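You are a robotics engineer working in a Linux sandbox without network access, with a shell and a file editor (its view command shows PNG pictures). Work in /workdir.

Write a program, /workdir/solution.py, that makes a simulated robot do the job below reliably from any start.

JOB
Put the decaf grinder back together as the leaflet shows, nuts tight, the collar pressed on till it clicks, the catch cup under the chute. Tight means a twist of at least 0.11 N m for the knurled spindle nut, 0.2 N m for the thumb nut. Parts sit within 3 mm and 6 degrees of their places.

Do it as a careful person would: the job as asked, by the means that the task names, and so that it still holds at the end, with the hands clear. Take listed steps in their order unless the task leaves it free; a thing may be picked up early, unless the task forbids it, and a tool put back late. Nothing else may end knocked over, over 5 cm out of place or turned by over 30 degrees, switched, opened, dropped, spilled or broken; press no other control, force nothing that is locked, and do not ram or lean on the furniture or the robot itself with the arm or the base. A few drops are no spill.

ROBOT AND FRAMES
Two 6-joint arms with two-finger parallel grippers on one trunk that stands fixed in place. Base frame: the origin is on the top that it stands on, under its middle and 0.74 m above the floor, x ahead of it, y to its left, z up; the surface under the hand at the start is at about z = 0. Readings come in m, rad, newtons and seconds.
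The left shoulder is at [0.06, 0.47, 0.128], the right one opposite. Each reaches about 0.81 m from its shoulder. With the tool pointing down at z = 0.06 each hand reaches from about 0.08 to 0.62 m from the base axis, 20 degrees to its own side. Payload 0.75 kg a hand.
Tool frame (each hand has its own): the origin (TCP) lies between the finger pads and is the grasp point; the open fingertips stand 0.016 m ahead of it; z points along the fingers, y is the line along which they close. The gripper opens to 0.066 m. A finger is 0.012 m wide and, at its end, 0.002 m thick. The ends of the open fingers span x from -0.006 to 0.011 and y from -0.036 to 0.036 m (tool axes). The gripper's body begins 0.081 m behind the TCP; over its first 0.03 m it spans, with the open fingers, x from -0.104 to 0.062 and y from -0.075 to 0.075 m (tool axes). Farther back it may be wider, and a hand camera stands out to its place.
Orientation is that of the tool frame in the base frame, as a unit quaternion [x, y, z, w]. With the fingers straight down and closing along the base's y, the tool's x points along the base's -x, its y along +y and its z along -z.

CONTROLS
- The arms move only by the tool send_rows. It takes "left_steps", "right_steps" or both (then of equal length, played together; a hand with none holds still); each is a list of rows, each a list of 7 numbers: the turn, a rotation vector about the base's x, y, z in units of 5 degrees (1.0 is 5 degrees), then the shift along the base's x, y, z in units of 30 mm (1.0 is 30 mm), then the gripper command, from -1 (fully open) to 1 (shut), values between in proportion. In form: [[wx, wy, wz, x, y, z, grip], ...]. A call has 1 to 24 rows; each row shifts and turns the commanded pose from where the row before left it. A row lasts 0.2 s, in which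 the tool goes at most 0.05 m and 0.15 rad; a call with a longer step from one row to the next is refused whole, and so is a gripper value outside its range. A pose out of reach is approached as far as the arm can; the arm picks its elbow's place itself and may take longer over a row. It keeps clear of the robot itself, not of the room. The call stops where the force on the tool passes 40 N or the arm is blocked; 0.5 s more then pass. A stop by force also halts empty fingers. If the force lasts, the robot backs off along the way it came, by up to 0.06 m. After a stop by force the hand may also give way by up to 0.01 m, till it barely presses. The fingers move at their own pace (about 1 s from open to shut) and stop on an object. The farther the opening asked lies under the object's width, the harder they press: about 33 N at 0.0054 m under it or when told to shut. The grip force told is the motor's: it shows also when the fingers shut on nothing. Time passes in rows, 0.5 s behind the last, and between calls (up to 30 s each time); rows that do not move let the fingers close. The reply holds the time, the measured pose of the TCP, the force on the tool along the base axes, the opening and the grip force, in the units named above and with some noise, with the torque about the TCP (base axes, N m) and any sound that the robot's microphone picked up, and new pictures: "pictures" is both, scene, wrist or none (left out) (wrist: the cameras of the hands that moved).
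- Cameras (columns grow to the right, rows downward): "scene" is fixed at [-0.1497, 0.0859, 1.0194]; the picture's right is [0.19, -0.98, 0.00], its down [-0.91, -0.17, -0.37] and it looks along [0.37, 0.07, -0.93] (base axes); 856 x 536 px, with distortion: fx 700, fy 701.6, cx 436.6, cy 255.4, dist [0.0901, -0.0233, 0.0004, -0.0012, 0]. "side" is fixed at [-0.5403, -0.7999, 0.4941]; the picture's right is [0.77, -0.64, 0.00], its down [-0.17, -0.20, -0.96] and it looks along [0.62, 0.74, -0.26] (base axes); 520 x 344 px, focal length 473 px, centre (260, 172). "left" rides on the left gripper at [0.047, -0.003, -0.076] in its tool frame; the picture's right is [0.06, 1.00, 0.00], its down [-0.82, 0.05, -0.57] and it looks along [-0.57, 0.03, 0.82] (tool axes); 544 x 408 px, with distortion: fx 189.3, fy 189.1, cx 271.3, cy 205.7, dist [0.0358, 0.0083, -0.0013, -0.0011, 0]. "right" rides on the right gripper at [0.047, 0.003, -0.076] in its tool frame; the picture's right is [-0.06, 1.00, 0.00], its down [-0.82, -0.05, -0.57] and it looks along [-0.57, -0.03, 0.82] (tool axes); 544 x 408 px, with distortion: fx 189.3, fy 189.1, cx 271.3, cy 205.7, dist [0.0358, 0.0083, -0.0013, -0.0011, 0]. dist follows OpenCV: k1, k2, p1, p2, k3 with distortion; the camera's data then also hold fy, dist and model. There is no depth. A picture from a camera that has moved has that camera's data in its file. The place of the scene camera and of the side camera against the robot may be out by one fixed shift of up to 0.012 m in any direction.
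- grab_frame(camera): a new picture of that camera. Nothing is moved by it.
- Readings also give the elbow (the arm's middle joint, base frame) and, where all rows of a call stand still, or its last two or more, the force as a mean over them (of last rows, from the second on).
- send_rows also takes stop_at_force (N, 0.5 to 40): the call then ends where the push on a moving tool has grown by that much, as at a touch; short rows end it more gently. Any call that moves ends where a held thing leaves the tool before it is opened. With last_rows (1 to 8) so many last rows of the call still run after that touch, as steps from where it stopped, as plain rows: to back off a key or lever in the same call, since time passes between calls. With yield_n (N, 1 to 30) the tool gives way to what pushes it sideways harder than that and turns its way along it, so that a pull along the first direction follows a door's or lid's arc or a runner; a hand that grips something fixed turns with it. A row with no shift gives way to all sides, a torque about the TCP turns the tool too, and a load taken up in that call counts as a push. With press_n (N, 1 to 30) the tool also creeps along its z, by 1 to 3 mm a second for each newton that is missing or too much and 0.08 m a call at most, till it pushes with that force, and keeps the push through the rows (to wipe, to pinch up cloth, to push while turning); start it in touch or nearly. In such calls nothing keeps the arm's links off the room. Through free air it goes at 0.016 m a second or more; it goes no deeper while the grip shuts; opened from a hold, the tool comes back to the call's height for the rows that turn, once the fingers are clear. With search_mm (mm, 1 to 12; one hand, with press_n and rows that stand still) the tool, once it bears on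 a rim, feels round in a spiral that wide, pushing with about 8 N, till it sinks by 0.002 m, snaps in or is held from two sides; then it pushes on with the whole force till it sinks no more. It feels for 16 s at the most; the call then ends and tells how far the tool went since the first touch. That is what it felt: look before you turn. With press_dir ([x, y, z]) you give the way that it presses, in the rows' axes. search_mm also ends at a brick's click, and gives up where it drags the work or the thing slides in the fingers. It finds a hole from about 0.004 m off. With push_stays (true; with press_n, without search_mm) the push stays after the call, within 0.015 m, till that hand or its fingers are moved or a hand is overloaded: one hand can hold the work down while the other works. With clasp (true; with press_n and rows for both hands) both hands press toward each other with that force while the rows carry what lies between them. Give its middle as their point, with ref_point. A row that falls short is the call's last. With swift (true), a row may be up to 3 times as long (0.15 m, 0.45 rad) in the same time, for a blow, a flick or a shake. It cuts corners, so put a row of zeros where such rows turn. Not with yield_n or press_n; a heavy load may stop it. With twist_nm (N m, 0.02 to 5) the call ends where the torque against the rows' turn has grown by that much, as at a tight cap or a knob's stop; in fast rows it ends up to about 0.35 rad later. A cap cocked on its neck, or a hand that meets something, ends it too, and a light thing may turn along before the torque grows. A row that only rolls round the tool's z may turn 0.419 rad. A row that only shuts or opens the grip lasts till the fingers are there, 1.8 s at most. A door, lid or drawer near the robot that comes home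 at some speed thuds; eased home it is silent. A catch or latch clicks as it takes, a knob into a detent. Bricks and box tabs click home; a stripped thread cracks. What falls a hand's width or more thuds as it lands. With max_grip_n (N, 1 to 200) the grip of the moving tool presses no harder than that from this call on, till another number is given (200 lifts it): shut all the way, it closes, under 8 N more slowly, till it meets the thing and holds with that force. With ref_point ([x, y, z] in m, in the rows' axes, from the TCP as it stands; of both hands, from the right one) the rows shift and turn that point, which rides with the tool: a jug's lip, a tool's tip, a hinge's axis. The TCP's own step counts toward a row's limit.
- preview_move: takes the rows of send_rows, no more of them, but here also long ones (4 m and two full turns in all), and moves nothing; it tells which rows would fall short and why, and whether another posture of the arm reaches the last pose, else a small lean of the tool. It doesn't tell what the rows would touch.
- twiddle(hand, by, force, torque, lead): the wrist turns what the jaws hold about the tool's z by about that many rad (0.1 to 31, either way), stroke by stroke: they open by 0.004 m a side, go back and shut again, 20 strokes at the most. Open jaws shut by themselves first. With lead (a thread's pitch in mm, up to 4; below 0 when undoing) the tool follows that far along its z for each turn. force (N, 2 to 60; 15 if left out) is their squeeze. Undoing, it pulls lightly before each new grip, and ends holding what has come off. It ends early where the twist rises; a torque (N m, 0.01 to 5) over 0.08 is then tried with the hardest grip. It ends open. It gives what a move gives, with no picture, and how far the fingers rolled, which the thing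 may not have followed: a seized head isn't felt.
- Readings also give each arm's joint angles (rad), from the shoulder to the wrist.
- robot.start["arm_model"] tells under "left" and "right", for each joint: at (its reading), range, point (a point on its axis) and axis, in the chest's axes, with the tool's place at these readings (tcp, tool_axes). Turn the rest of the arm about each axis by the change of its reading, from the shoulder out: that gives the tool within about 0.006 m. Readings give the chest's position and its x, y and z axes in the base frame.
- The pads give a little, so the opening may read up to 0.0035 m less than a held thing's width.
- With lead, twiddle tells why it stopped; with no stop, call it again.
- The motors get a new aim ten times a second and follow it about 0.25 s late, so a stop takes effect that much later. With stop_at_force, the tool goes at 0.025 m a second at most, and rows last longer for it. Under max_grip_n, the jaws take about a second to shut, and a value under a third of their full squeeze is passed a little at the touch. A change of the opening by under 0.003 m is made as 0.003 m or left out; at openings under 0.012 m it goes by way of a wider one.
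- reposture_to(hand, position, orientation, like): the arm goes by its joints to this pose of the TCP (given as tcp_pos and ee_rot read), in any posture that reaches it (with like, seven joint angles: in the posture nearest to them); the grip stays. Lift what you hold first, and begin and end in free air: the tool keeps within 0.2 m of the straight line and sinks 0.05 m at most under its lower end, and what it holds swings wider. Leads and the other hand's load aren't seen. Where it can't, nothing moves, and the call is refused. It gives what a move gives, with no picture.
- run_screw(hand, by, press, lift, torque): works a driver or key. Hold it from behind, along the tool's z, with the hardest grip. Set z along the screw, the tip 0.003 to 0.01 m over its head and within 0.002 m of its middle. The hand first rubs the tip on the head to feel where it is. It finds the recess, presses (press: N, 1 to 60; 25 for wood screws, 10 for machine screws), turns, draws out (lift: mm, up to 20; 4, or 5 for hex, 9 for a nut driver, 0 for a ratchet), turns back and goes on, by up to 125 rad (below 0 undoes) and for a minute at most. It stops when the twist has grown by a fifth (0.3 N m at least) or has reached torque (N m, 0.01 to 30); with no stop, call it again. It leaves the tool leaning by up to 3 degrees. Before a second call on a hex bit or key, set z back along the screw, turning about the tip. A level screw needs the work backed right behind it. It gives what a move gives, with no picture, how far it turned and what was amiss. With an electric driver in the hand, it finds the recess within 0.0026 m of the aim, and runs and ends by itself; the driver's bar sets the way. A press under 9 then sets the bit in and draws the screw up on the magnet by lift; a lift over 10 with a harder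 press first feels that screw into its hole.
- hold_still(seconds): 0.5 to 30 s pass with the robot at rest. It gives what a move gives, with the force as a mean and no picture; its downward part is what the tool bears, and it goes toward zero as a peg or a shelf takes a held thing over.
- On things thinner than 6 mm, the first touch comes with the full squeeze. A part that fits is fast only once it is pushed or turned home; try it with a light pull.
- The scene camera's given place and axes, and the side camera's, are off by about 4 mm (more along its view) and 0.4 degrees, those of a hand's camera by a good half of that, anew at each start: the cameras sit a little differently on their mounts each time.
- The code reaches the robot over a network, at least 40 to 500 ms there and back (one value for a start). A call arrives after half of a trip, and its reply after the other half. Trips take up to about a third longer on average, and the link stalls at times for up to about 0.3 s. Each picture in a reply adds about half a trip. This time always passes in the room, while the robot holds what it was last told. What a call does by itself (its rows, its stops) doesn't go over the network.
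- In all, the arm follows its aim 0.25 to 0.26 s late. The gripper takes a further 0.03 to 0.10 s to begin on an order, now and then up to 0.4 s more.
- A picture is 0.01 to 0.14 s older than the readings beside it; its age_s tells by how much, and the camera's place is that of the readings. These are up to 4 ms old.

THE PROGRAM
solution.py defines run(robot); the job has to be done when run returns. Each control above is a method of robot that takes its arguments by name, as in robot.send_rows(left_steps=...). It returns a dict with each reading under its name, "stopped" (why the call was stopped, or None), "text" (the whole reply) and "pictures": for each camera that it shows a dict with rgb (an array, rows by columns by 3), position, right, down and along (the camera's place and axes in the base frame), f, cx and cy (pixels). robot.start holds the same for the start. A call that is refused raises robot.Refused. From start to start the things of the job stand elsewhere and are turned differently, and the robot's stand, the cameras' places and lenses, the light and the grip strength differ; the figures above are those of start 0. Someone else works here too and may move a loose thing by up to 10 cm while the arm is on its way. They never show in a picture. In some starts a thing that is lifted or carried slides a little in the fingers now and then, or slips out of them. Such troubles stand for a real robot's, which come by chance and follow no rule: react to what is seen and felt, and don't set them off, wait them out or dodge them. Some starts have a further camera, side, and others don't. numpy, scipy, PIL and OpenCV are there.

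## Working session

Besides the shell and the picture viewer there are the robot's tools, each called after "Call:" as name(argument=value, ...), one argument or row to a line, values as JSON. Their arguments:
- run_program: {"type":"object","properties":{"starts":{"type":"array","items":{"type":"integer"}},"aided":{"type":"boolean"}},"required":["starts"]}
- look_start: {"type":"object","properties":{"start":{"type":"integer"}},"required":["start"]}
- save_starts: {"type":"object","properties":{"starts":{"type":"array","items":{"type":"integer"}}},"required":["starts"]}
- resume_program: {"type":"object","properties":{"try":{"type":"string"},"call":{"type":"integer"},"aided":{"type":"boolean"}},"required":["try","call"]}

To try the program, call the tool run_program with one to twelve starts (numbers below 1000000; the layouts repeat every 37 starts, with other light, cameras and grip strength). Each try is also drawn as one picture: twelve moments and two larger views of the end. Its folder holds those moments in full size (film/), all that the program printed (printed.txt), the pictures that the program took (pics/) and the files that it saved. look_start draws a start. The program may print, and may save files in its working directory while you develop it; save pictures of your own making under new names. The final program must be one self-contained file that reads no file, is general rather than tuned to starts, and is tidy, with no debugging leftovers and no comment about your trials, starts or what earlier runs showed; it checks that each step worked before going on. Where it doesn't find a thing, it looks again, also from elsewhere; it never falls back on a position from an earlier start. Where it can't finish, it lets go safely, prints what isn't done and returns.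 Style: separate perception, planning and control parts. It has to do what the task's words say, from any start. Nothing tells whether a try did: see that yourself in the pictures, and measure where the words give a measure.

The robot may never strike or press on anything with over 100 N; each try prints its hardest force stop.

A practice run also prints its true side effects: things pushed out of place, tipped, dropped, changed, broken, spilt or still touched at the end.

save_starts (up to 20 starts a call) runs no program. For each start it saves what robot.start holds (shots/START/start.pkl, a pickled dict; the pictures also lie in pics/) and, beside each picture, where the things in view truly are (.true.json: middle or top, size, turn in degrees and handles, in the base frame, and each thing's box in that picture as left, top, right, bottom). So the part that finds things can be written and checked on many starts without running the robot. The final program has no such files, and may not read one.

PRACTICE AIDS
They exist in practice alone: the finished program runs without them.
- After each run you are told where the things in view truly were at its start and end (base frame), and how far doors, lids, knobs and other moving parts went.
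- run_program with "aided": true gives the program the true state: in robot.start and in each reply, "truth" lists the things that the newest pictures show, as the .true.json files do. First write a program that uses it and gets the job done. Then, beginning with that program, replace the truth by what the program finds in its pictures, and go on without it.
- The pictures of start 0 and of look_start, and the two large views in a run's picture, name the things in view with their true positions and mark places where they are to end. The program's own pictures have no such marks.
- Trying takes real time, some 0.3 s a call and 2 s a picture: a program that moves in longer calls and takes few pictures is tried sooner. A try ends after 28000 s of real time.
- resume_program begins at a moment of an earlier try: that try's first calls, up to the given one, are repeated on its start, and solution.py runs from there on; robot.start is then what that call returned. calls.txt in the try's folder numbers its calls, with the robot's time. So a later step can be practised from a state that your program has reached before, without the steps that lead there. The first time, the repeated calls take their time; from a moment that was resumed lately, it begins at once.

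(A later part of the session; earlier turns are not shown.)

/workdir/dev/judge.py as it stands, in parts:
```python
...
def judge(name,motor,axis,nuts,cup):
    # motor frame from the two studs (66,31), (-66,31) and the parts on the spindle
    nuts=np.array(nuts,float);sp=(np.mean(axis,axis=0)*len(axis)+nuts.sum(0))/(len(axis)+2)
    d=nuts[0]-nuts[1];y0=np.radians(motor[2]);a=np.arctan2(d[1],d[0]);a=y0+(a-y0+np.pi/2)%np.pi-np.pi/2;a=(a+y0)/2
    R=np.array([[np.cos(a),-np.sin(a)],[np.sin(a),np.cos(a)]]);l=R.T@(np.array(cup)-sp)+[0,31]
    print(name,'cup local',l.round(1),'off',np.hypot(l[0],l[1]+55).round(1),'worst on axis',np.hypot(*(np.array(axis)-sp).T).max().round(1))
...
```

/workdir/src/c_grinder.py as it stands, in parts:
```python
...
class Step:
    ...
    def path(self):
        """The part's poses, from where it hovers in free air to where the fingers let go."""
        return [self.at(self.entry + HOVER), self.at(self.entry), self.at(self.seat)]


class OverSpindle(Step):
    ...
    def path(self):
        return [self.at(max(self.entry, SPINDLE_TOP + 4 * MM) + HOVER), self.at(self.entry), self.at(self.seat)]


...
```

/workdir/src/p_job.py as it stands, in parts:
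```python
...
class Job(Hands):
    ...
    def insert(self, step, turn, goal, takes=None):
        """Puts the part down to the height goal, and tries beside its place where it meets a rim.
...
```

Call:
run_program(
  starts=[259065,555118,737637,724787,637482,515836,513298,333070,400304,545787,51623,152276],
)

```text
start 259065: the program ran to its end; ended at 1312 s after 888 calls; force stops 0; side effects: none; picture: runs/063_start259065/film.png
truly, at the start (base frame, m): grinder motor middle [0.366, 0.137, 0.078], turned -88.0 degrees; brass bearing middle [0.399, 0.33, 0.004], turned -130.0 degrees; sweeper middle [0.377, 0.431, 0.005], turned -177.0 degrees; cone burr middle [0.454, 0.421, 0.01], turned 122.0 degrees; red bush middle [0.237, 0.468, 0.005], turned 40.0 degrees; burr housing middle [0.172, 0.335, 0.017], turned 83.0 degrees; ring burr middle [0.162, 0.168, 0.014], turned -135.0 degrees; bean hopper middle [0.453, -0.015, 0.038], turned -4.0 degrees; knobbed lid middle [0.2, -0.179, 0.014], turned -92.0 degrees; catch cup middle [0.376, -0.148, 0.029], turned -65.0 degrees; knurled spindle nut middle [0.328, 0.434, 0.006], turned 160.0 degrees; thumb nut middle [0.603, -0.025, 0.007], turned 48.0 degrees; thumb nut middle [0.473, -0.163, 0.007], turned 104.0 degrees; grind collar middle [0.188, -0.049, 0.015], turned 13.0 degrees; grinder leaflet middle [0.605, 0.311, 0.133], turned -89.0 degrees; tap handle middle [0.395, -0.48, 0.07], turned 90.0 degrees
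truly, at the end (base frame, m): grinder motor middle [0.365, 0.138, 0.078], turned -88.0 degrees; brass bearing middle [0.397, 0.14, 0.104], turned -154.0 degrees; sweeper middle [0.396, 0.14, 0.112], turned 138.0 degrees; cone burr middle [0.396, 0.14, 0.127], turned 125.0 degrees; red bush middle [0.396, 0.14, 0.141], turned -78.0 degrees; burr housing middle [0.397, 0.14, 0.117], turned 92.0 degrees; ring burr middle [0.396, 0.139, 0.128], turned -102.0 degrees; bean hopper middle [0.397, 0.14, 0.183], turned 58.0 degrees; knobbed lid middle [0.397, 0.139, 0.227], turned 0.0 degrees; catch cup middle [0.312, 0.136, 0.041], turned -168.0 degrees; knurled spindle nut middle [0.396, 0.14, 0.153], turned 148.0 degrees; thumb nut middle [0.393, 0.206, 0.115], turned 8.0 degrees; thumb nut middle [0.399, 0.074, 0.115], turned 127.0 degrees; grind collar middle [0.397, 0.14, 0.141], turned 46.0 degrees; tap handle middle [0.275, -0.48, 0.07], turned 90.0 degrees; tap handle middle [0.335, -0.48, 0.07], turned 90.0 degrees
Trying again: the thumb nut is not where it was seen.
The grinder is back together.

start 555118: the program ran to its end; ended at 1426 s after 966 calls; force stops 0; side effects: none; picture: runs/063_start555118/film.png
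truly, at the start (base frame, m): grinder motor middle [0.414, 0.125, 0.078], turned 89.0 degrees; brass bearing middle [0.414, 0.447, 0.004], turned -179.0 degrees; sweeper middle [0.264, 0.463, 0.005], turned -148.0 degrees; cone burr middle [0.371, 0.333, 0.01], turned 141.0 degrees; red bush middle [0.058, 0.192, 0.005], turned 15.0 degrees; burr housing middle [0.149, 0.095, 0.017], turned -21.0 degrees; ring burr middle [0.532, -0.049, 0.014], turned -58.0 degrees; bean hopper middle [0.351, -0.266, 0.038], turned 80.0 degrees; knobbed lid middle [0.502, -0.143, 0.014], turned 3.0 degrees; catch cup middle [0.4, -0.152, 0.029], turned -64.0 degrees; knurled spindle nut middle [0.229, 0.559, 0.006], turned 93.0 degrees; thumb nut middle [0.2, 0.01, 0.007], turned 84.0 degrees; thumb nut middle [0.218, -0.085, 0.007], turned -90.0 degrees; grind collar middle [0.302, -0.112, 0.015], turned 1.0 degrees; grinder leaflet middle [0.63, 0.261, 0.133], turned -90.0 degrees
truly, at the end (base frame, m): grinder motor middle [0.412, 0.124, 0.078], turned 88.0 degrees; brass bearing middle [0.382, 0.126, 0.104], turned 135.0 degrees; sweeper middle [0.382, 0.126, 0.112], turned 135.0 degrees; cone burr middle [0.382, 0.126, 0.127], turned 126.0 degrees; burr housing middle [0.381, 0.126, 0.117], turned 88.0 degrees; ring burr middle [0.381, 0.125, 0.128], turned 30.0 degrees; bean hopper middle [0.381, 0.126, 0.183], turned 155.0 degrees; knobbed lid middle [0.381, 0.126, 0.227], turned 61.0 degrees; catch cup middle [0.468, 0.122, 0.041], turned -83.0 degrees; knurled spindle nut middle [0.381, 0.125, 0.153], turned 171.0 degrees; thumb nut middle [0.379, 0.059, 0.115], turned -138.0 degrees; thumb nut middle [0.383, 0.191, 0.115], turned 91.0 degrees; grind collar middle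 [0.381, 0.126, 0.141], turned 30.0 degrees; tap handle middle [0.275, -0.48, 0.07], turned 90.0 degrees; tap handle middle [0.335, -0.48, 0.07], turned 90.0 degrees; tap handle middle [0.395, -0.48, 0.07], turned 90.0 degrees
Trying again: a part has slipped out of the left hand.
The grinder is back together.

start 737637: the program ran to its end; ended at 1298 s after 844 calls; force stops 0; side effects: none; picture: runs/063_start737637/film.png
truly, at the start (base frame, m): grinder motor middle [0.387, 0.181, 0.078], turned -89.0 degrees; brass bearing middle [0.222, 0.487, 0.004], turned 164.0 degrees; sweeper middle [0.132, 0.181, 0.005], turned 119.0 degrees; cone burr middle [0.279, 0.427, 0.01], turned -68.0 degrees; red bush middle [0.255, 0.234, 0.005], turned 152.0 degrees; burr housing middle [0.442, 0.486, 0.017], turned 95.0 degrees; ring burr middle [0.226, 0.096, 0.014], turned 61.0 degrees; bean hopper middle [0.34, -0.194, 0.038], turned -81.0 degrees; knobbed lid middle [0.534, -0.069, 0.014], turned 95.0 degrees; catch cup middle [0.285, -0.072, 0.029], turned -174.0 degrees; knurled spindle nut middle [0.356, 0.419, 0.006], turned -32.0 degrees; thumb nut middle [0.267, 0.33, 0.007], turned -50.0 degrees; thumb nut middle [0.107, 0.094, 0.007], turned 126.0 degrees; grind collar middle [0.539, 0.018, 0.015], turned -17.0 degrees; tap handle middle [0.275, -0.43, 0.07], turned 90.0 degrees; tap handle middle [0.335, -0.43, 0.07], turned 90.0 degrees
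truly, at the end (base frame, m): grinder motor middle [0.387, 0.181, 0.078], turned -89.0 degrees; brass bearing middle [0.418, 0.181, 0.104], turned 75.0 degrees; sweeper middle [0.418, 0.182, 0.112], turned 136.0 degrees; cone burr middle [0.418, 0.181, 0.127], turned -97.0 degrees; red bush middle [0.418, 0.181, 0.141], turned 169.0 degrees; burr housing middle [0.418, 0.182, 0.117], turned 91.0 degrees; ring burr middle [0.417, 0.182, 0.128], turned 77.0 degrees; bean hopper middle [0.417, 0.181, 0.183], turned -20.0 degrees; knobbed lid middle [0.417, 0.182, 0.227], turned 171.0 degrees; catch cup middle [0.333, 0.181, 0.041], turned -126.0 degrees; knurled spindle nut middle [0.418, 0.182, 0.153], turned -33.0 degrees; thumb nut middle [0.417, 0.248, 0.115], turned 95.0 degrees; thumb nut middle [0.419, 0.116, 0.115], turned -74.0 degrees; grind collar middle [0.418, 0.182, 0.141], turned 147.0 degrees; tap handle middle [0.275, -0.43, 0.07], turned 90.0 degrees; tap handle middle [0.335, -0.43, 0.07], turned 90.0 degrees
The grinder is back together.

start 724787: the program ran to its end; ended at 1654 s after 1149 calls; force stops 0; side effects: none; picture: runs/063_start724787/film.png
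truly, at the start (base frame, m): grinder motor middle [0.391, 0.152, 0.078], turned -5.0 degrees; brass bearing middle [0.339, 0.323, 0.004], turned -168.0 degrees; sweeper middle [0.238, 0.156, 0.005], turned -153.0 degrees; cone burr middle [0.238, 0.278, 0.01], turned -120.0 degrees; red bush middle [0.176, 0.308, 0.005], turned -12.0 degrees; burr housing middle [0.45, 0.387, 0.017], turned -67.0 degrees; ring burr middle [0.147, 0.106, 0.014], turned -42.0 degrees; bean hopper middle [0.386, -0.009, 0.038], turned 165.0 degrees; knobbed lid middle [0.478, -0.076, 0.014], turned -171.0 degrees; catch cup middle [0.284, -0.249, 0.029], turned 135.0 degrees; knurled spindle nut middle [0.355, 0.421, 0.006], turned -13.0 degrees; thumb nut middle [0.295, -0.179, 0.007], turned -141.0 degrees; thumb nut middle [0.14, -0.047, 0.007], turned 15.0 degrees; grind collar middle [0.41, -0.221, 0.015], turned 86.0 degrees; grinder leaflet middle [0.629, 0.317, 0.133], turned -91.0 degrees; tap handle middle [0.335, -0.43, 0.07], turned 90.0 degrees
truly, at the end (base frame, m): grinder motor middle [0.392, 0.151, 0.078], turned -6.0 degrees; brass bearing middle [0.395, 0.182, 0.104], turned 54.0 degrees; sweeper middle [0.395, 0.183, 0.112], turned -50.0 degrees; cone burr middle [0.395, 0.182, 0.127], turned 2.0 degrees; red bush middle [0.395, 0.182, 0.141], turned -3.0 degrees; burr housing middle [0.395, 0.182, 0.117], turned 175.0 degrees; ring burr middle [0.395, 0.183, 0.128], turned -93.0 degrees; bean hopper middle [0.395, 0.182, 0.183], turned -172.0 degrees; knobbed lid middle [0.395, 0.183, 0.227], turned -103.0 degrees; catch cup middle [0.389, 0.098, 0.041], turned -17.0 degrees; knurled spindle nut middle [0.395, 0.182, 0.153], turned -6.0 degrees; thumb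 nut middle [0.461, 0.176, 0.115], turned -41.0 degrees; thumb nut middle [0.329, 0.189, 0.115], turned 65.0 degrees; grind collar middle [0.395, 0.182, 0.141], turned 170.0 degrees; tap handle middle [0.275, -0.43, 0.07], turned 90.0 degrees; tap handle middle [0.335, -0.43, 0.07], turned 90.0 degrees
Trying again: a part has slipped out of the left hand.
Trying again: a part has slipped out of the left hand.
Trying again: a part has slipped out of the left hand.
Trying again: the bean hopper has slid in the fingers.
Stopped: the catch cup stays 3.0 mm off its place.
Not in place: catch cup.

start 637482: the program ran to its end; ended at 1326 s after 888 calls; force stops 0; side effects: none; picture: runs/063_start637482/film.png
truly, at the start (base frame, m): grinder motor middle [0.313, 0.128, 0.078], turned -6.0 degrees; brass bearing middle [0.197, 0.284, 0.004], turned 148.0 degrees; sweeper middle [0.357, 0.486, 0.005], turned -135.0 degrees; cone burr middle [0.228, 0.373, 0.01], turned 159.0 degrees; red bush middle [0.097, 0.148, 0.005], turned -24.0 degrees; burr housing middle [0.39, 0.348, 0.017], turned -94.0 degrees; ring burr middle [0.436, -0.055, 0.014], turned 100.0 degrees; bean hopper middle [0.526, -0.078, 0.038], turned 168.0 degrees; knobbed lid middle [0.105, -0.109, 0.014], turned -148.0 degrees; catch cup middle [0.299, -0.075, 0.029], turned -27.0 degrees; knurled spindle nut middle [0.048, 0.267, 0.006], turned 67.0 degrees; thumb nut middle [0.239, -0.249, 0.007], turned -150.0 degrees; thumb nut middle [0.111, 0.057, 0.007], turned 82.0 degrees; grind collar middle [0.367, -0.222, 0.015], turned 28.0 degrees; tap handle middle [0.345, -0.48, 0.07], turned 90.0 degrees; tap handle middle [0.285, -0.48, 0.07], turned 90.0 degrees
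truly, at the end (base frame, m): grinder motor middle [0.313, 0.128, 0.078], turned -6.0 degrees; brass bearing middle [0.317, 0.158, 0.104], turned 112.0 degrees; sweeper middle [0.317, 0.159, 0.112], turned 129.0 degrees; cone burr middle [0.316, 0.159, 0.127], turned 138.0 degrees; red bush middle [0.317, 0.158, 0.141], turned 0.0 degrees; burr housing middle [0.317, 0.159, 0.117], turned 175.0 degrees; bean hopper middle [0.316, 0.159, 0.183], turned -152.0 degrees; knobbed lid middle [0.317, 0.159, 0.227], turned -109.0 degrees; catch cup middle [0.307, 0.074, 0.041], turned -179.0 degrees; thumb nut middle [0.382, 0.152, 0.115], turned -167.0 degrees; thumb nut middle [0.25, 0.165, 0.115], turned 37.0 degrees; grind collar middle [0.317, 0.159, 0.141], turned 38.0 degrees; tap handle middle [0.225, -0.48, 0.07], turned 90.0 degrees; tap handle middle [0.285, -0.48, 0.07], turned 90.0 degrees; tap handle middle [0.345, -0.48, 0.07], turned 90.0 degrees; drying rack middle [0.285, -0.51, 0.019], turned -90.0 degrees
Trying again: the thumb nut has slid in the fingers.
Trying again: the grind collar is not where it was seen.
The grinder is back together.

start 515836: the program ran to its end; ended at 1291 s after 882 calls; force stops 0; side effects: none; picture: runs/063_start515836/film.png
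truly, at the start (base frame, m): grinder motor middle [0.337, 0.214, 0.078], turned -87.0 degrees; brass bearing middle [0.12, 0.328, 0.004], turned 169.0 degrees; sweeper middle [0.238, 0.529, 0.005], turned 27.0 degrees; cone burr middle [0.212, 0.06, 0.01], turned -14.0 degrees; red bush middle [0.236, 0.353, 0.005], turned 40.0 degrees; burr housing middle [0.408, 0.441, 0.017], turned 85.0 degrees; ring burr middle [0.315, 0.366, 0.014], turned -114.0 degrees; bean hopper middle [0.477, 0.048, 0.038], turned 13.0 degrees; knobbed lid middle [0.164, 0.16, 0.014], turned -17.0 degrees; catch cup middle [0.555, -0.013, 0.029], turned 178.0 degrees; knurled spindle nut middle [0.227, 0.394, 0.006], turned -92.0 degrees; thumb nut middle [0.176, -0.13, 0.007], turned 142.0 degrees; thumb nut middle [0.467, -0.099, 0.007], turned -65.0 degrees; grind collar middle [0.303, -0.085, 0.015], turned 153.0 degrees; grinder leaflet middle [0.565, 0.337, 0.133], turned -88.0 degrees; tap handle middle [0.285, -0.38, 0.07], turned 90.0 degrees
truly, at the end (base frame, m): grinder motor middle [0.337, 0.215, 0.078], turned -88.0 degrees; brass bearing middle [0.368, 0.216, 0.104], turned -174.0 degrees; sweeper middle [0.368, 0.217, 0.112], turned -43.0 degrees; cone burr middle [0.368, 0.216, 0.127], turned 19.0 degrees; burr housing middle [0.367, 0.216, 0.117], turned 92.0 degrees; ring burr middle [0.368, 0.217, 0.128], turned -116.0 degrees; bean hopper middle [0.367, 0.217, 0.183], turned -137.0 degrees; knobbed lid middle [0.367, 0.217, 0.227], turned 15.0 degrees; catch cup middle [0.283, 0.211, 0.041], turned -171.0 degrees; knurled spindle nut middle [0.368, 0.216, 0.153], turned -20.0 degrees; thumb nut middle [0.365, 0.282, 0.115], turned -31.0 degrees; thumb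 nut middle [0.37, 0.15, 0.115], turned 143.0 degrees; grind collar middle [0.367, 0.216, 0.141], turned 65.0 degrees; tap handle middle [0.225, -0.38, 0.07], turned 90.0 degrees; tap handle middle [0.285, -0.38, 0.07], turned 90.0 degrees; tap handle middle [0.345, -0.38, 0.07], turned 90.0 degrees
Trying again: the ring burr has slid in the fingers.
The grinder is back together.

start 513298: the program ran to its end; ended at 1640 s after 1129 calls; force stops 0; side effects: none; picture: runs/063_start513298/film.png
truly, at the start (base frame, m): grinder motor middle [0.369, 0.15, 0.078], turned -84.0 degrees; brass bearing middle [0.362, 0.493, 0.004], turned 143.0 degrees; sweeper middle [0.381, 0.545, 0.005], turned 98.0 degrees; cone burr middle [0.227, 0.491, 0.01], turned 33.0 degrees; red bush middle [0.212, 0.326, 0.005], turned -64.0 degrees; burr housing middle [0.411, 0.379, 0.017], turned 81.0 degrees; ring burr middle [0.215, 0.211, 0.014], turned -140.0 degrees; bean hopper middle [0.447, -0.013, 0.038], turned 80.0 degrees; knobbed lid middle [0.359, -0.03, 0.014], turned 173.0 degrees; catch cup middle [0.126, 0.116, 0.029], turned -18.0 degrees; knurled spindle nut middle [0.251, 0.378, 0.006], turned 69.0 degrees; thumb nut middle [0.505, -0.078, 0.007], turned -163.0 degrees; thumb nut middle [0.279, -0.059, 0.007], turned 104.0 degrees; grind collar middle [0.296, -0.132, 0.015], turned -70.0 degrees; tap handle middle [0.275, -0.43, 0.07], turned 90.0 degrees; tap handle middle [0.335, -0.43, 0.07], turned 90.0 degrees
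truly, at the end (base frame, m): grinder motor middle [0.369, 0.15, 0.078], turned -84.0 degrees; sweeper middle [0.4, 0.154, 0.112], turned -39.0 degrees; burr housing middle [0.401, 0.153, 0.117], turned 96.0 degrees; ring burr middle [0.401, 0.153, 0.128], turned -119.0 degrees; bean hopper middle [0.401, 0.154, 0.183], turned 79.0 degrees; knobbed lid middle [0.401, 0.154, 0.227], turned -136.0 degrees; catch cup middle [0.316, 0.145, 0.041], turned -120.0 degrees; knurled spindle nut middle [0.4, 0.153, 0.153], turned 90.0 degrees; thumb nut middle [0.407, 0.088, 0.115], turned 134.0 degrees; thumb nut middle [0.393, 0.219, 0.115], turned -103.0 degrees; grind collar middle [0.401, 0.153, 0.141], turned -124.0 degrees; tap handle middle [0.275, -0.43, 0.07], turned 90.0 degrees; tap handle middle [0.335, -0.43, 0.07], turned 90.0 degrees; tap handle middle [0.395, -0.43, 0.07], turned 90.0 degrees; tap lever middle [0.275, -0.49, 0.037], turned -90.0 degrees; tap lever middle [0.335, -0.49, 0.037], turned -90.0 degrees
Trying again: the sweeper is not where it was seen.
Trying again: the sweeper is not where it was seen.
Trying again: a part has slipped out of the left hand.
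Trying again: the bean hopper has slid in the fingers.
Trying again: the catch cup has slid in the fingers.
The grinder is back together.

start 333070: the program ran to its end; ended at 1378 s after 935 calls; force stops 0; side effects: none; picture: runs/063_start333070/film.png
truly, at the start (base frame, m): grinder motor middle [0.378, 0.172, 0.078], turned -19.0 degrees; brass bearing middle [0.275, 0.319, 0.004], turned -106.0 degrees; sweeper middle [0.132, 0.316, 0.005], turned -70.0 degrees; cone burr middle [0.428, 0.54, 0.01], turned -102.0 degrees; red bush middle [0.323, 0.343, 0.005], turned -174.0 degrees; burr housing middle [0.432, 0.387, 0.017], turned -82.0 degrees; ring burr middle [0.549, -0.05, 0.014], turned 123.0 degrees; bean hopper middle [0.186, 0.033, 0.038], turned 69.0 degrees; knobbed lid middle [0.374, -0.01, 0.014], turned -18.0 degrees; catch cup middle [0.341, -0.15, 0.029], turned 138.0 degrees; knurled spindle nut middle [0.145, 0.25, 0.006], turned 99.0 degrees; thumb nut middle [0.534, -0.207, 0.007], turned 8.0 degrees; thumb nut middle [0.216, -0.15, 0.007], turned -109.0 degrees; grind collar middle [0.453, -0.111, 0.015], turned -116.0 degrees; grinder leaflet middle [0.618, 0.25, 0.133], turned -91.0 degrees; tap handle middle [0.275, -0.43, 0.07], turned 90.0 degrees
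truly, at the end (base frame, m): grinder motor middle [0.379, 0.172, 0.078], turned -19.0 degrees; brass bearing middle [0.389, 0.202, 0.104], turned -124.0 degrees; sweeper middle [0.389, 0.201, 0.112], turned -34.0 degrees; cone burr middle [0.389, 0.201, 0.127], turned -151.0 degrees; burr housing middle [0.389, 0.202, 0.117], turned -19.0 degrees; ring burr middle [0.388, 0.202, 0.128], turned 119.0 degrees; bean hopper middle [0.389, 0.202, 0.183], turned 110.0 degrees; knobbed lid middle [0.389, 0.203, 0.227], turned -8.0 degrees; catch cup middle [0.36, 0.122, 0.041], turned 7.0 degrees; knurled spindle nut middle [0.389, 0.202, 0.153], turned 172.0 degrees; thumb nut middle [0.451, 0.18, 0.115], turned -39.0 degrees; thumb nut middle [0.326, 0.223, 0.115], turned 168.0 degrees; grind collar middle [0.389, 0.202, 0.141], turned -76.0 degrees; tap handle middle [0.275, -0.43, 0.07], turned 90.0 degrees; tap handle middle [0.335, -0.43, 0.07], turned 90.0 degrees; tap handle middle [0.395, -0.43, 0.07], turned 90.0 degrees
Trying again: the sweeper is not where it was seen.
Trying again: the sweeper is not to be seen.
The grinder is back together.

start 400304: the program ran to its end; ended at 1517 s after 829 calls; force stops 0; side effects: none; picture: runs/063_start400304/film.png
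truly, at the start (base frame, m): grinder motor middle [0.392, 0.181, 0.078], turned -94.0 degrees; brass bearing middle [0.151, 0.138, 0.004], turned -58.0 degrees; sweeper middle [0.238, 0.157, 0.005], turned 45.0 degrees; cone burr middle [0.403, 0.332, 0.01], turned 106.0 degrees; red bush middle [0.269, 0.336, 0.005], turned 6.0 degrees; burr housing middle [0.267, 0.442, 0.017], turned 158.0 degrees; ring burr middle [0.097, 0.071, 0.014], turned -45.0 degrees; bean hopper middle [0.261, -0.245, 0.038], turned -100.0 degrees; knobbed lid middle [0.315, -0.006, 0.014], turned -103.0 degrees; catch cup middle [0.396, -0.096, 0.029], turned 15.0 degrees; knurled spindle nut middle [0.491, 0.472, 0.006], turned -82.0 degrees; thumb nut middle [0.309, -0.165, 0.007], turned 178.0 degrees; thumb nut middle [0.53, -0.015, 0.007], turned -168.0 degrees; grind collar middle [0.069, -0.144, 0.015], turned 155.0 degrees; grinder leaflet middle [0.619, 0.29, 0.133], turned -90.0 degrees; tap handle middle [0.275, -0.43, 0.07], turned 90.0 degrees
truly, at the end (base frame, m): grinder motor middle [0.39, 0.182, 0.078], turned -94.0 degrees; brass bearing middle [0.422, 0.181, 0.104], turned -30.0 degrees; sweeper middle [0.422, 0.181, 0.112], turned 56.0 degrees; cone burr middle [0.422, 0.18, 0.127], turned -177.0 degrees; burr housing middle [0.422, 0.181, 0.117], turned 86.0 degrees; ring burr middle [0.422, 0.181, 0.128], turned -96.0 degrees; bean hopper middle [0.421, 0.181, 0.183], turned -30.0 degrees; knobbed lid middle [0.421, 0.182, 0.227], turned -77.0 degrees; catch cup middle [0.337, 0.186, 0.041], turned 74.0 degrees; thumb nut middle [0.417, 0.115, 0.115], turned 29.0 degrees; thumb nut middle [0.426, 0.246, 0.115], turned 53.0 degrees; grind collar middle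 [0.422, 0.181, 0.141], turned -118.0 degrees; tap handle middle [0.275, -0.43, 0.07], turned 90.0 degrees; tap handle middle [0.335, -0.43, 0.07], turned 90.0 degrees; tap handle middle [0.395, -0.43, 0.07], turned 90.0 degrees; tap lever middle [0.275, -0.49, 0.037], turned -90.0 degrees
Trying again: the brass bearing is not where it was seen.
The grinder is back together.

start 545787: the program ran to its end; ended at 1208 s after 850 calls; force stops 0; side effects: none; picture: runs/063_start545787/film.png
truly, at the start (base frame, m): grinder motor middle [0.324, 0.17, 0.078], turned -90.0 degrees; brass bearing middle [0.136, 0.265, 0.004], turned 5.0 degrees; sweeper middle [0.182, 0.249, 0.005], turned 85.0 degrees; cone burr middle [0.268, 0.407, 0.01], turned 144.0 degrees; red bush middle [0.441, 0.303, 0.005], turned -165.0 degrees; burr housing middle [0.357, 0.524, 0.017], turned -1.0 degrees; ring burr middle [0.306, -0.034, 0.014], turned -81.0 degrees; bean hopper middle [0.339, -0.203, 0.038], turned -71.0 degrees; knobbed lid middle [0.155, 0.011, 0.014], turned 133.0 degrees; catch cup middle [0.16, 0.108, 0.029], turned 67.0 degrees; knurled spindle nut middle [0.148, 0.356, 0.006], turned -105.0 degrees; thumb nut middle [0.385, 0.299, 0.007], turned 158.0 degrees; thumb nut middle [0.16, -0.089, 0.007], turned 51.0 degrees; grind collar middle [0.437, -0.084, 0.015], turned -80.0 degrees; tap handle middle [0.285, -0.43, 0.07], turned 90.0 degrees; tap handle middle [0.345, -0.43, 0.07], turned 90.0 degrees
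truly, at the end (base frame, m): grinder motor middle [0.324, 0.171, 0.078], turned -90.0 degrees; sweeper middle [0.355, 0.17, 0.112], turned 135.0 degrees; cone burr middle [0.355, 0.17, 0.127], turned 133.0 degrees; burr housing middle [0.355, 0.17, 0.117], turned -90.0 degrees; ring burr middle [0.355, 0.169, 0.128], turned -67.0 degrees; bean hopper middle [0.354, 0.171, 0.183], turned -42.0 degrees; knobbed lid middle [0.355, 0.171, 0.227], turned 163.0 degrees; catch cup middle [0.269, 0.172, 0.041], turned -39.0 degrees; knurled spindle nut middle [0.355, 0.17, 0.153], turned 62.0 degrees; thumb nut middle [0.355, 0.236, 0.115], turned 100.0 degrees; thumb nut middle [0.355, 0.104, 0.115], turned -168.0 degrees; grind collar middle [0.355, 0.17, 0.141], turned 26.0 degrees; tap handle middle [0.225, -0.43, 0.07], turned 90.0 degrees; tap handle middle [0.285, -0.43, 0.07], turned 90.0 degrees; tap handle middle [0.345, -0.43, 0.07], turned 90.0 degrees; tap lever middle [0.225, -0.49, 0.037], turned -90.0 degrees
Trying again: the cone burr is not where it was seen.
The grinder is back together.

start 51623: the program ran to its end; ended at 1270 s after 832 calls; force stops 0; side effects: none; picture: runs/063_start51623/film.png
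truly, at the start (base frame, m): grinder motor middle [0.341, 0.187, 0.078], turned -98.0 degrees; brass bearing middle [0.19, 0.228, 0.004], turned -96.0 degrees; sweeper middle [0.379, 0.394, 0.005], turned -148.0 degrees; cone burr middle [0.234, 0.35, 0.01], turned -170.0 degrees; red bush middle [0.204, 0.303, 0.005], turned 62.0 degrees; burr housing middle [0.254, 0.497, 0.017], turned -8.0 degrees; ring burr middle [0.381, -0.084, 0.014], turned 45.0 degrees; bean hopper middle [0.359, -0.188, 0.038], turned -132.0 degrees; knobbed lid middle [0.244, -0.089, 0.014], turned 19.0 degrees; catch cup middle [0.105, -0.158, 0.029], turned -119.0 degrees; knurled spindle nut middle [0.376, 0.547, 0.006], turned 109.0 degrees; thumb nut middle [0.241, 0.023, 0.007], turned -38.0 degrees; thumb nut middle [0.52, -0.082, 0.007], turned 6.0 degrees; grind collar middle [0.355, 0.02, 0.015], turned 86.0 degrees; grinder leaflet middle [0.567, 0.299, 0.133], turned -89.0 degrees; tap handle middle [0.345, -0.43, 0.07], turned 90.0 degrees
truly, at the end (base frame, m): grinder motor middle [0.34, 0.187, 0.078], turned -98.0 degrees; sweeper middle [0.372, 0.183, 0.112], turned 37.0 degrees; cone burr middle [0.371, 0.182, 0.127], turned 168.0 degrees; red bush middle [0.371, 0.182, 0.141], turned 55.0 degrees; burr housing middle [0.371, 0.183, 0.117], turned -98.0 degrees; ring burr middle [0.372, 0.183, 0.128], turned 67.0 degrees; bean hopper middle [0.371, 0.183, 0.183], turned -64.0 degrees; knobbed lid middle [0.371, 0.183, 0.227], turned 56.0 degrees; catch cup middle [0.286, 0.195, 0.041], turned -8.0 degrees; knurled spindle nut middle [0.371, 0.183, 0.153], turned 82.0 degrees; thumb nut middle [0.38, 0.248, 0.115], turned 87.0 degrees; thumb nut middle [0.362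, 0.117, 0.115], turned -140.0 degrees; grind collar middle [0.371, 0.183, 0.141], turned 108.0 degrees; tap handle middle [0.225, -0.43, 0.07], turned 90.0 degrees; tap handle middle [0.285, -0.43, 0.07], turned 90.0 degrees; tap handle middle [0.345, -0.43, 0.07], turned 90.0 degrees
Trying again: the sweeper is not where it was seen.
The grinder is back together.

start 152276: the program ran to its end; ended at 1447 s after 912 calls; force stops 0; side effects: none; picture: runs/063_start152276/film.png
truly, at the start (base frame, m): grinder motor middle [0.399, 0.188, 0.078], turned -85.0 degrees; brass bearing middle [0.464, 0.339, 0.004], turned 59.0 degrees; sweeper middle [0.232, 0.295, 0.005], turned 4.0 degrees; cone burr middle [0.211, 0.411, 0.01], turned -102.0 degrees; red bush middle [0.36, 0.543, 0.005], turned -116.0 degrees; burr housing middle [0.393, 0.404, 0.017], turned 87.0 degrees; ring burr middle [0.202, 0.035, 0.014], turned -116.0 degrees; bean hopper middle [0.47, -0.016, 0.038], turned -97.0 degrees; knobbed lid middle [0.206, -0.103, 0.014], turned 168.0 degrees; catch cup middle [0.239, 0.195, 0.029], turned -41.0 degrees; knurled spindle nut middle [0.332, 0.422, 0.006], turned 23.0 degrees; thumb nut middle [0.348, -0.12, 0.007], turned 113.0 degrees; thumb nut middle [0.282, -0.127, 0.007], turned -27.0 degrees; grind collar middle [0.315, 0.017, 0.015], turned -79.0 degrees; tap handle middle [0.275, -0.43, 0.07], turned 90.0 degrees; tap handle middle [0.335, -0.43, 0.07], turned 90.0 degrees
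truly, at the end (base frame, m): grinder motor middle [0.397, 0.19, 0.078], turned -85.0 degrees; sweeper middle [0.429, 0.193, 0.112], turned 50.0 degrees; cone burr middle [0.429, 0.193, 0.127], turned 173.0 degrees; burr housing middle [0.428, 0.193, 0.117], turned 94.0 degrees; ring burr middle [0.429, 0.193, 0.128], turned -82.0 degrees; bean hopper middle [0.428, 0.194, 0.183], turned -33.0 degrees; knobbed lid middle [0.429, 0.194, 0.227], turned -157.0 degrees; catch cup middle [0.344, 0.186, 0.041], turned -157.0 degrees; knurled spindle nut middle [0.428, 0.192, 0.153], turned 30.0 degrees; thumb nut middle [0.434, 0.126, 0.115], turned -148.0 degrees; thumb nut middle [0.423, 0.258, 0.115], turned 45.0 degrees; grind collar middle [0.428, 0.193, 0.141], turned -59.0 degrees; tap handle middle [0.275, -0.43, 0.07], turned 90.0 degrees; tap handle middle [0.335, -0.43, 0.07], turned 90.0 degrees; tap handle middle [0.395, -0.43, 0.07], turned 90.0 degrees; tap lever middle [0.275, -0.49, 0.037], turned -90.0 degrees
Trying again: the knurled spindle nut is not where it was seen.
The grinder is back together.
```

```bash
cd /workdir && cat dev/judge.py && cat /tmp/j56.py && ls runs | tail -15 && cmp solution.py /tmp/final_063.py && echo same
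```

```text
import numpy as np
def judge(name,motor,axis,nuts,cup):
    # motor frame from the two studs (66,31), (-66,31) and the parts on the spindle
    nuts=np.array(nuts,float);sp=(np.mean(axis,axis=0)*len(axis)+nuts.sum(0))/(len(axis)+2)
    d=nuts[0]-nuts[1];y0=np.radians(motor[2]);a=np.arctan2(d[1],d[0]);a=y0+(a-y0+np.pi/2)%np.pi-np.pi/2;a=(a+y0)/2
    R=np.array([[np.cos(a),-np.sin(a)],[np.sin(a),np.cos(a)]]);l=R.T@(np.array(cup)-sp)+[0,31]
    print(name,'cup local',l.round(1),'off',np.hypot(l[0],l[1]+55).round(1),'worst on axis',np.hypot(*(np.array(axis)-sp).T).max().round(1))
if __name__=='__main__':
    judge(626109,(379,191,177),[(378,160),(378,160),(377,160),(378,159),(377,160),(378,159),(377,160),(376,160),(377,160),(377,160)],[(443,156),(311,164)],(381,247))
    judge(622129,(324,210,161),[(314,181),(314,180),(314,181),(314,181),(314,180),(313,181),(313,181),(314,181),(314,181)],[(376,159),(251,203)],(342,261))
    judge(389835,(380,176,-88),[(411,176),(411,176),(411,177),(411,177),(411,177),(411,177),(410,176),(410,176),(411,177)],[(409,243),(412,111)],(324,175))
    judge(355414,(407,236,-92),[(438,235),(438,234),(438,234),(437,235),(438,234),(437,234),(437,234),(438,235),(437,235)],[(436,169),(439,301)],(351,238))
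    judge(530109,(385,152,95),[(354,149),(355,148),(355,149),(354,149),(354,148),(354,149),(354,149),(355,149)],[(360,83),(349,215)],(442,155))
    judge(683614,(342,159,-89),[(373,160),(373,159),(373,160),(373,159),(373,160),(373,161),(373,159),(373,160)],[(374,93),(372,225)],(287,158))
    judge(269087,(397,171,-92),[(429,170),(429,170),(428,171),(429,170),(429,169),(428,170),(429,170)],[(426,104),(431,236)],(340,174))
    judge(607496,(312,179,10),[(307,210),(307,209),(307,209),(307,209),(306,209),(307,210),(307,211),(307,210),(307,209)],[(372,221),(242,198)],(322,124))
    judge(298536,(379,186,-94),[(410,184),(409,184),(409,184),(410,184),(410,184),(409,185),(409,184)],[(415,249),(404,118)],(323,191))
    judge(323096,(331,281,96),[(300,277),(300,278),(300,278),(300,277),(300,278),(299,278),(300,278),(300,278)],[(307,212),(293,344)],(385,286))
import sys; sys.path.insert(0,'/workdir/dev')
from judge import judge
judge(387692,(393,171,-91),[(424,171),(425,171),(424,171),(424,171),(424,171),(424,171),(424,171)],[(425,237),(423,105)],(340,172))
judge(414862,(318,119,-93),[(349,117),(349,118),(349,116),(349,117),(349,117),(348,116),(348,117),(349,117),(349,117),(349,117)],[(352,183),(345,51)],(263,122))
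judge(478942,(384,152,-90),[(415,152),(415,152),(415,151),(415,152),(414,152),(414,152),(414,152),(414,152),(415,152),(414,152)],[(414,86),(415,218)],(330,153))
judge(462268,(371,183,82),[(340,186),(341,187),(341,187),(340,187),(341,187),(341,186),(341,187)],[(349,252),(332,122)],(424,175))
judge(131280,(375,158,-104),[(405,150)]*5+[(405,151),(406,150),(406,150),(405,151),(405,150)],[(390,86),(421,215)],(323,171))
judge(344646,(366,138,-88),[(396,139),(397,139),(397,139),(398,139),(398,139),(398,140),(397,139)],[(394,205),(399,73)],(294,136))
judge(456801,(387,94,83),[(356,97)]*6+[(355,97)]*2,[(348,32),(364,163)],(440,89))
judge(740084,(386,152,95),[(355,150),(356,149),(356,149),(356,150),(356,149),(356,148),(355,149),(355,149),(355,149),(356,149)],[(361,84),(349,215)],(441,158))
judge(205550,(392,75,108),[(362,65)]*2+[(363,65)]*5,[(383,3),(342,128)],(444,91))
060_start344646
061_start344646
062_start333044
063_start152276
063_start259065
063_start333070
063_start400304
063_start513298
063_start515836
063_start51623
063_start545787
063_start555118
063_start637482
063_start724787
063_start737637
same
```

```bash
cd /workdir && cat > /tmp/j63.py <<'E'
import sys; sys.path.insert(0,'/workdir/dev')
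from judge import judge
D=[(259065,(365,138,-88),(396.5,139.8),[(393,206),(399,74)],(312,136)),
(555118,(412,124,88),(381.3,125.8),[(379,59),(383,191)],(468,122)),
(737637,(387,181,-89),(417.7,181.6),[(417,248),(419,116)],(333,181)),
(724787,(392,151,-6),(395,182.3),[(461,176),(329,189)],(389,98)),
(637482,(313,128,-6),(316.8,158.8),[(382,152),(250,165)],(307,74)),
(515836,(337,215,-88),(367.6,216.4),[(365,282),(370,150)],(283,211)),
(513298,(369,150,-84),(400.7,153.4),[(407,88),(393,219)],(316,145)),
(333070,(379,172,-19),(388.9,201.9),[(451,180),(326,223)],(360,122)),
(400304,(390,182,-94),(421.8,181),[(417,115),(426,246)],(337,186)),
(545787,(324,171,-90),(354.9,170.1),[(355,236),(355,104)],(269,172)),
(51623,(340,187,-98),(371.2,182.8),[(380,248),(362,117)],(286,195)),
(152276,(397,190,-85),(428.5,193.1),[(434,126),(423,258)],(344,186))]
for n,m,a,nu,c in D: judge(n,m,[a]*8,nu,c)
E
python3 /tmp/j63.py; ls runs/063_start724787; cat runs/063_start724787/printed.txt | tail -40
```

```text
259065 cup local [  0.4 -53.5] off 1.6 worst on axis 0.1
555118 cup local [ -0.8 -55.8] off 1.2 worst on axis 0.2
737637 cup local [ -0.7 -53.8] off 1.4 worst on axis 0.1
724787 cup local [  2.6 -53.5] off 3.0 worst on axis 0.0
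637482 cup local [ -1.  -54.3] off 1.2 worst on axis 0.2
515836 cup local [  2.2 -53.7] off 2.6 worst on axis 0.1
513298 cup local [ -0.5 -54. ] off 1.2 worst on axis 0.1
333070 cup local [ -1.3 -53.9] off 1.7 worst on axis 0.1
400304 cup local [  0.8 -53.9] off 1.4 worst on axis 0.1
545787 cup local [ -1.9 -54.9] off 1.9 worst on axis 0.0
51623 cup local [ -0.4 -55. ] off 0.4 worst on axis 0.1
152276 cup local [ -0.3 -53.8] off 1.3 worst on axis 0.2
calls.txt
film
film.png
pics
printed.txt
solution.py
Trying again: a part has slipped out of the left hand.
Trying again: a part has slipped out of the left hand.
Trying again: a part has slipped out of the left hand.
Trying again: the bean hopper has slid in the fingers.
Stopped: the catch cup stays 3.0 mm off its place.
Not in place: catch cup.
```

```bash
cd /workdir && wc -l solution.py src/* && grep -n "cup" -i solution.py | head -120
```

```text
  2643 solution.py
   136 src/a_geometry.py
   113 src/b_robot.py
   348 src/c_grinder.py
   180 src/d_fit.py
   135 src/e_survey.py
   153 src/f_overhead.py
   225 src/g_bench.py
   446 src/k_plan.py
   344 src/m_arm.py
   561 src/p_job.py
    11 src/z_run.py
  5295 total
314:    cup_stop = -24.0 * MM
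346:        rails = [strip(end, [end[0], self.cup_stop - 3 * MM, end[2]], self.rail_width, 8)
464:CUP = Kind("catch cup", 26, 58, [(25.75, 57.4)], (51, 33), (0, -0.24, -0.37))
492:          CUP: Build([(25.75, 0, 25.75, 58)], (0, 24), 32, (90, 180))}
578:    """A cup that slides in along the motor's y, between two rails and nearly up to a stop."""
597:         OverSpindle(HOPPER, SPINDLE, 156, 145), Step(LID, SPINDLE, 220, 213), Sliding(CUP, (0, -54.8), 15, 12))
1191:        if part is CUP and form.period is None:
1213:        """Seeks the cup along its rails. Returns the shift to its place, in the motor's axes; None if it is unclear."""
1385:    return min(kind.width + (0.006 if kind is CUP else 0.01), FULL_OPENING)
1677:        """How a cup on the motor is best pushed by a shift, with one finger on either side of its wall.
1679:        Returns the arm, the way of the push and the tool's pose at the touch, both in the cup's frame.
2495:        """Slides the cup in just above its floor, as far as the hand has room for, and lets it down."""
2515:        """Looks from above at the cup between its rails. Returns the shift that it is seen to need."""
2526:        """Straddles the cup's wall with the fingers, and pushes it by a shift as nearly as the room allows."""
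2529:        cup = Thing(step.kind, Spot(*carry(motor, [*step.place, 0] - shift)[:2], floor=step.seat))
2532:            place = upright(*cup.spot.value[:2], step.seat + height, heading(motor[:, 0]))
2537:        self.sight(arm, cup)
2548:        """Pushes the cup nearer to its place while it is seen to be short of it, or to one side."""
```

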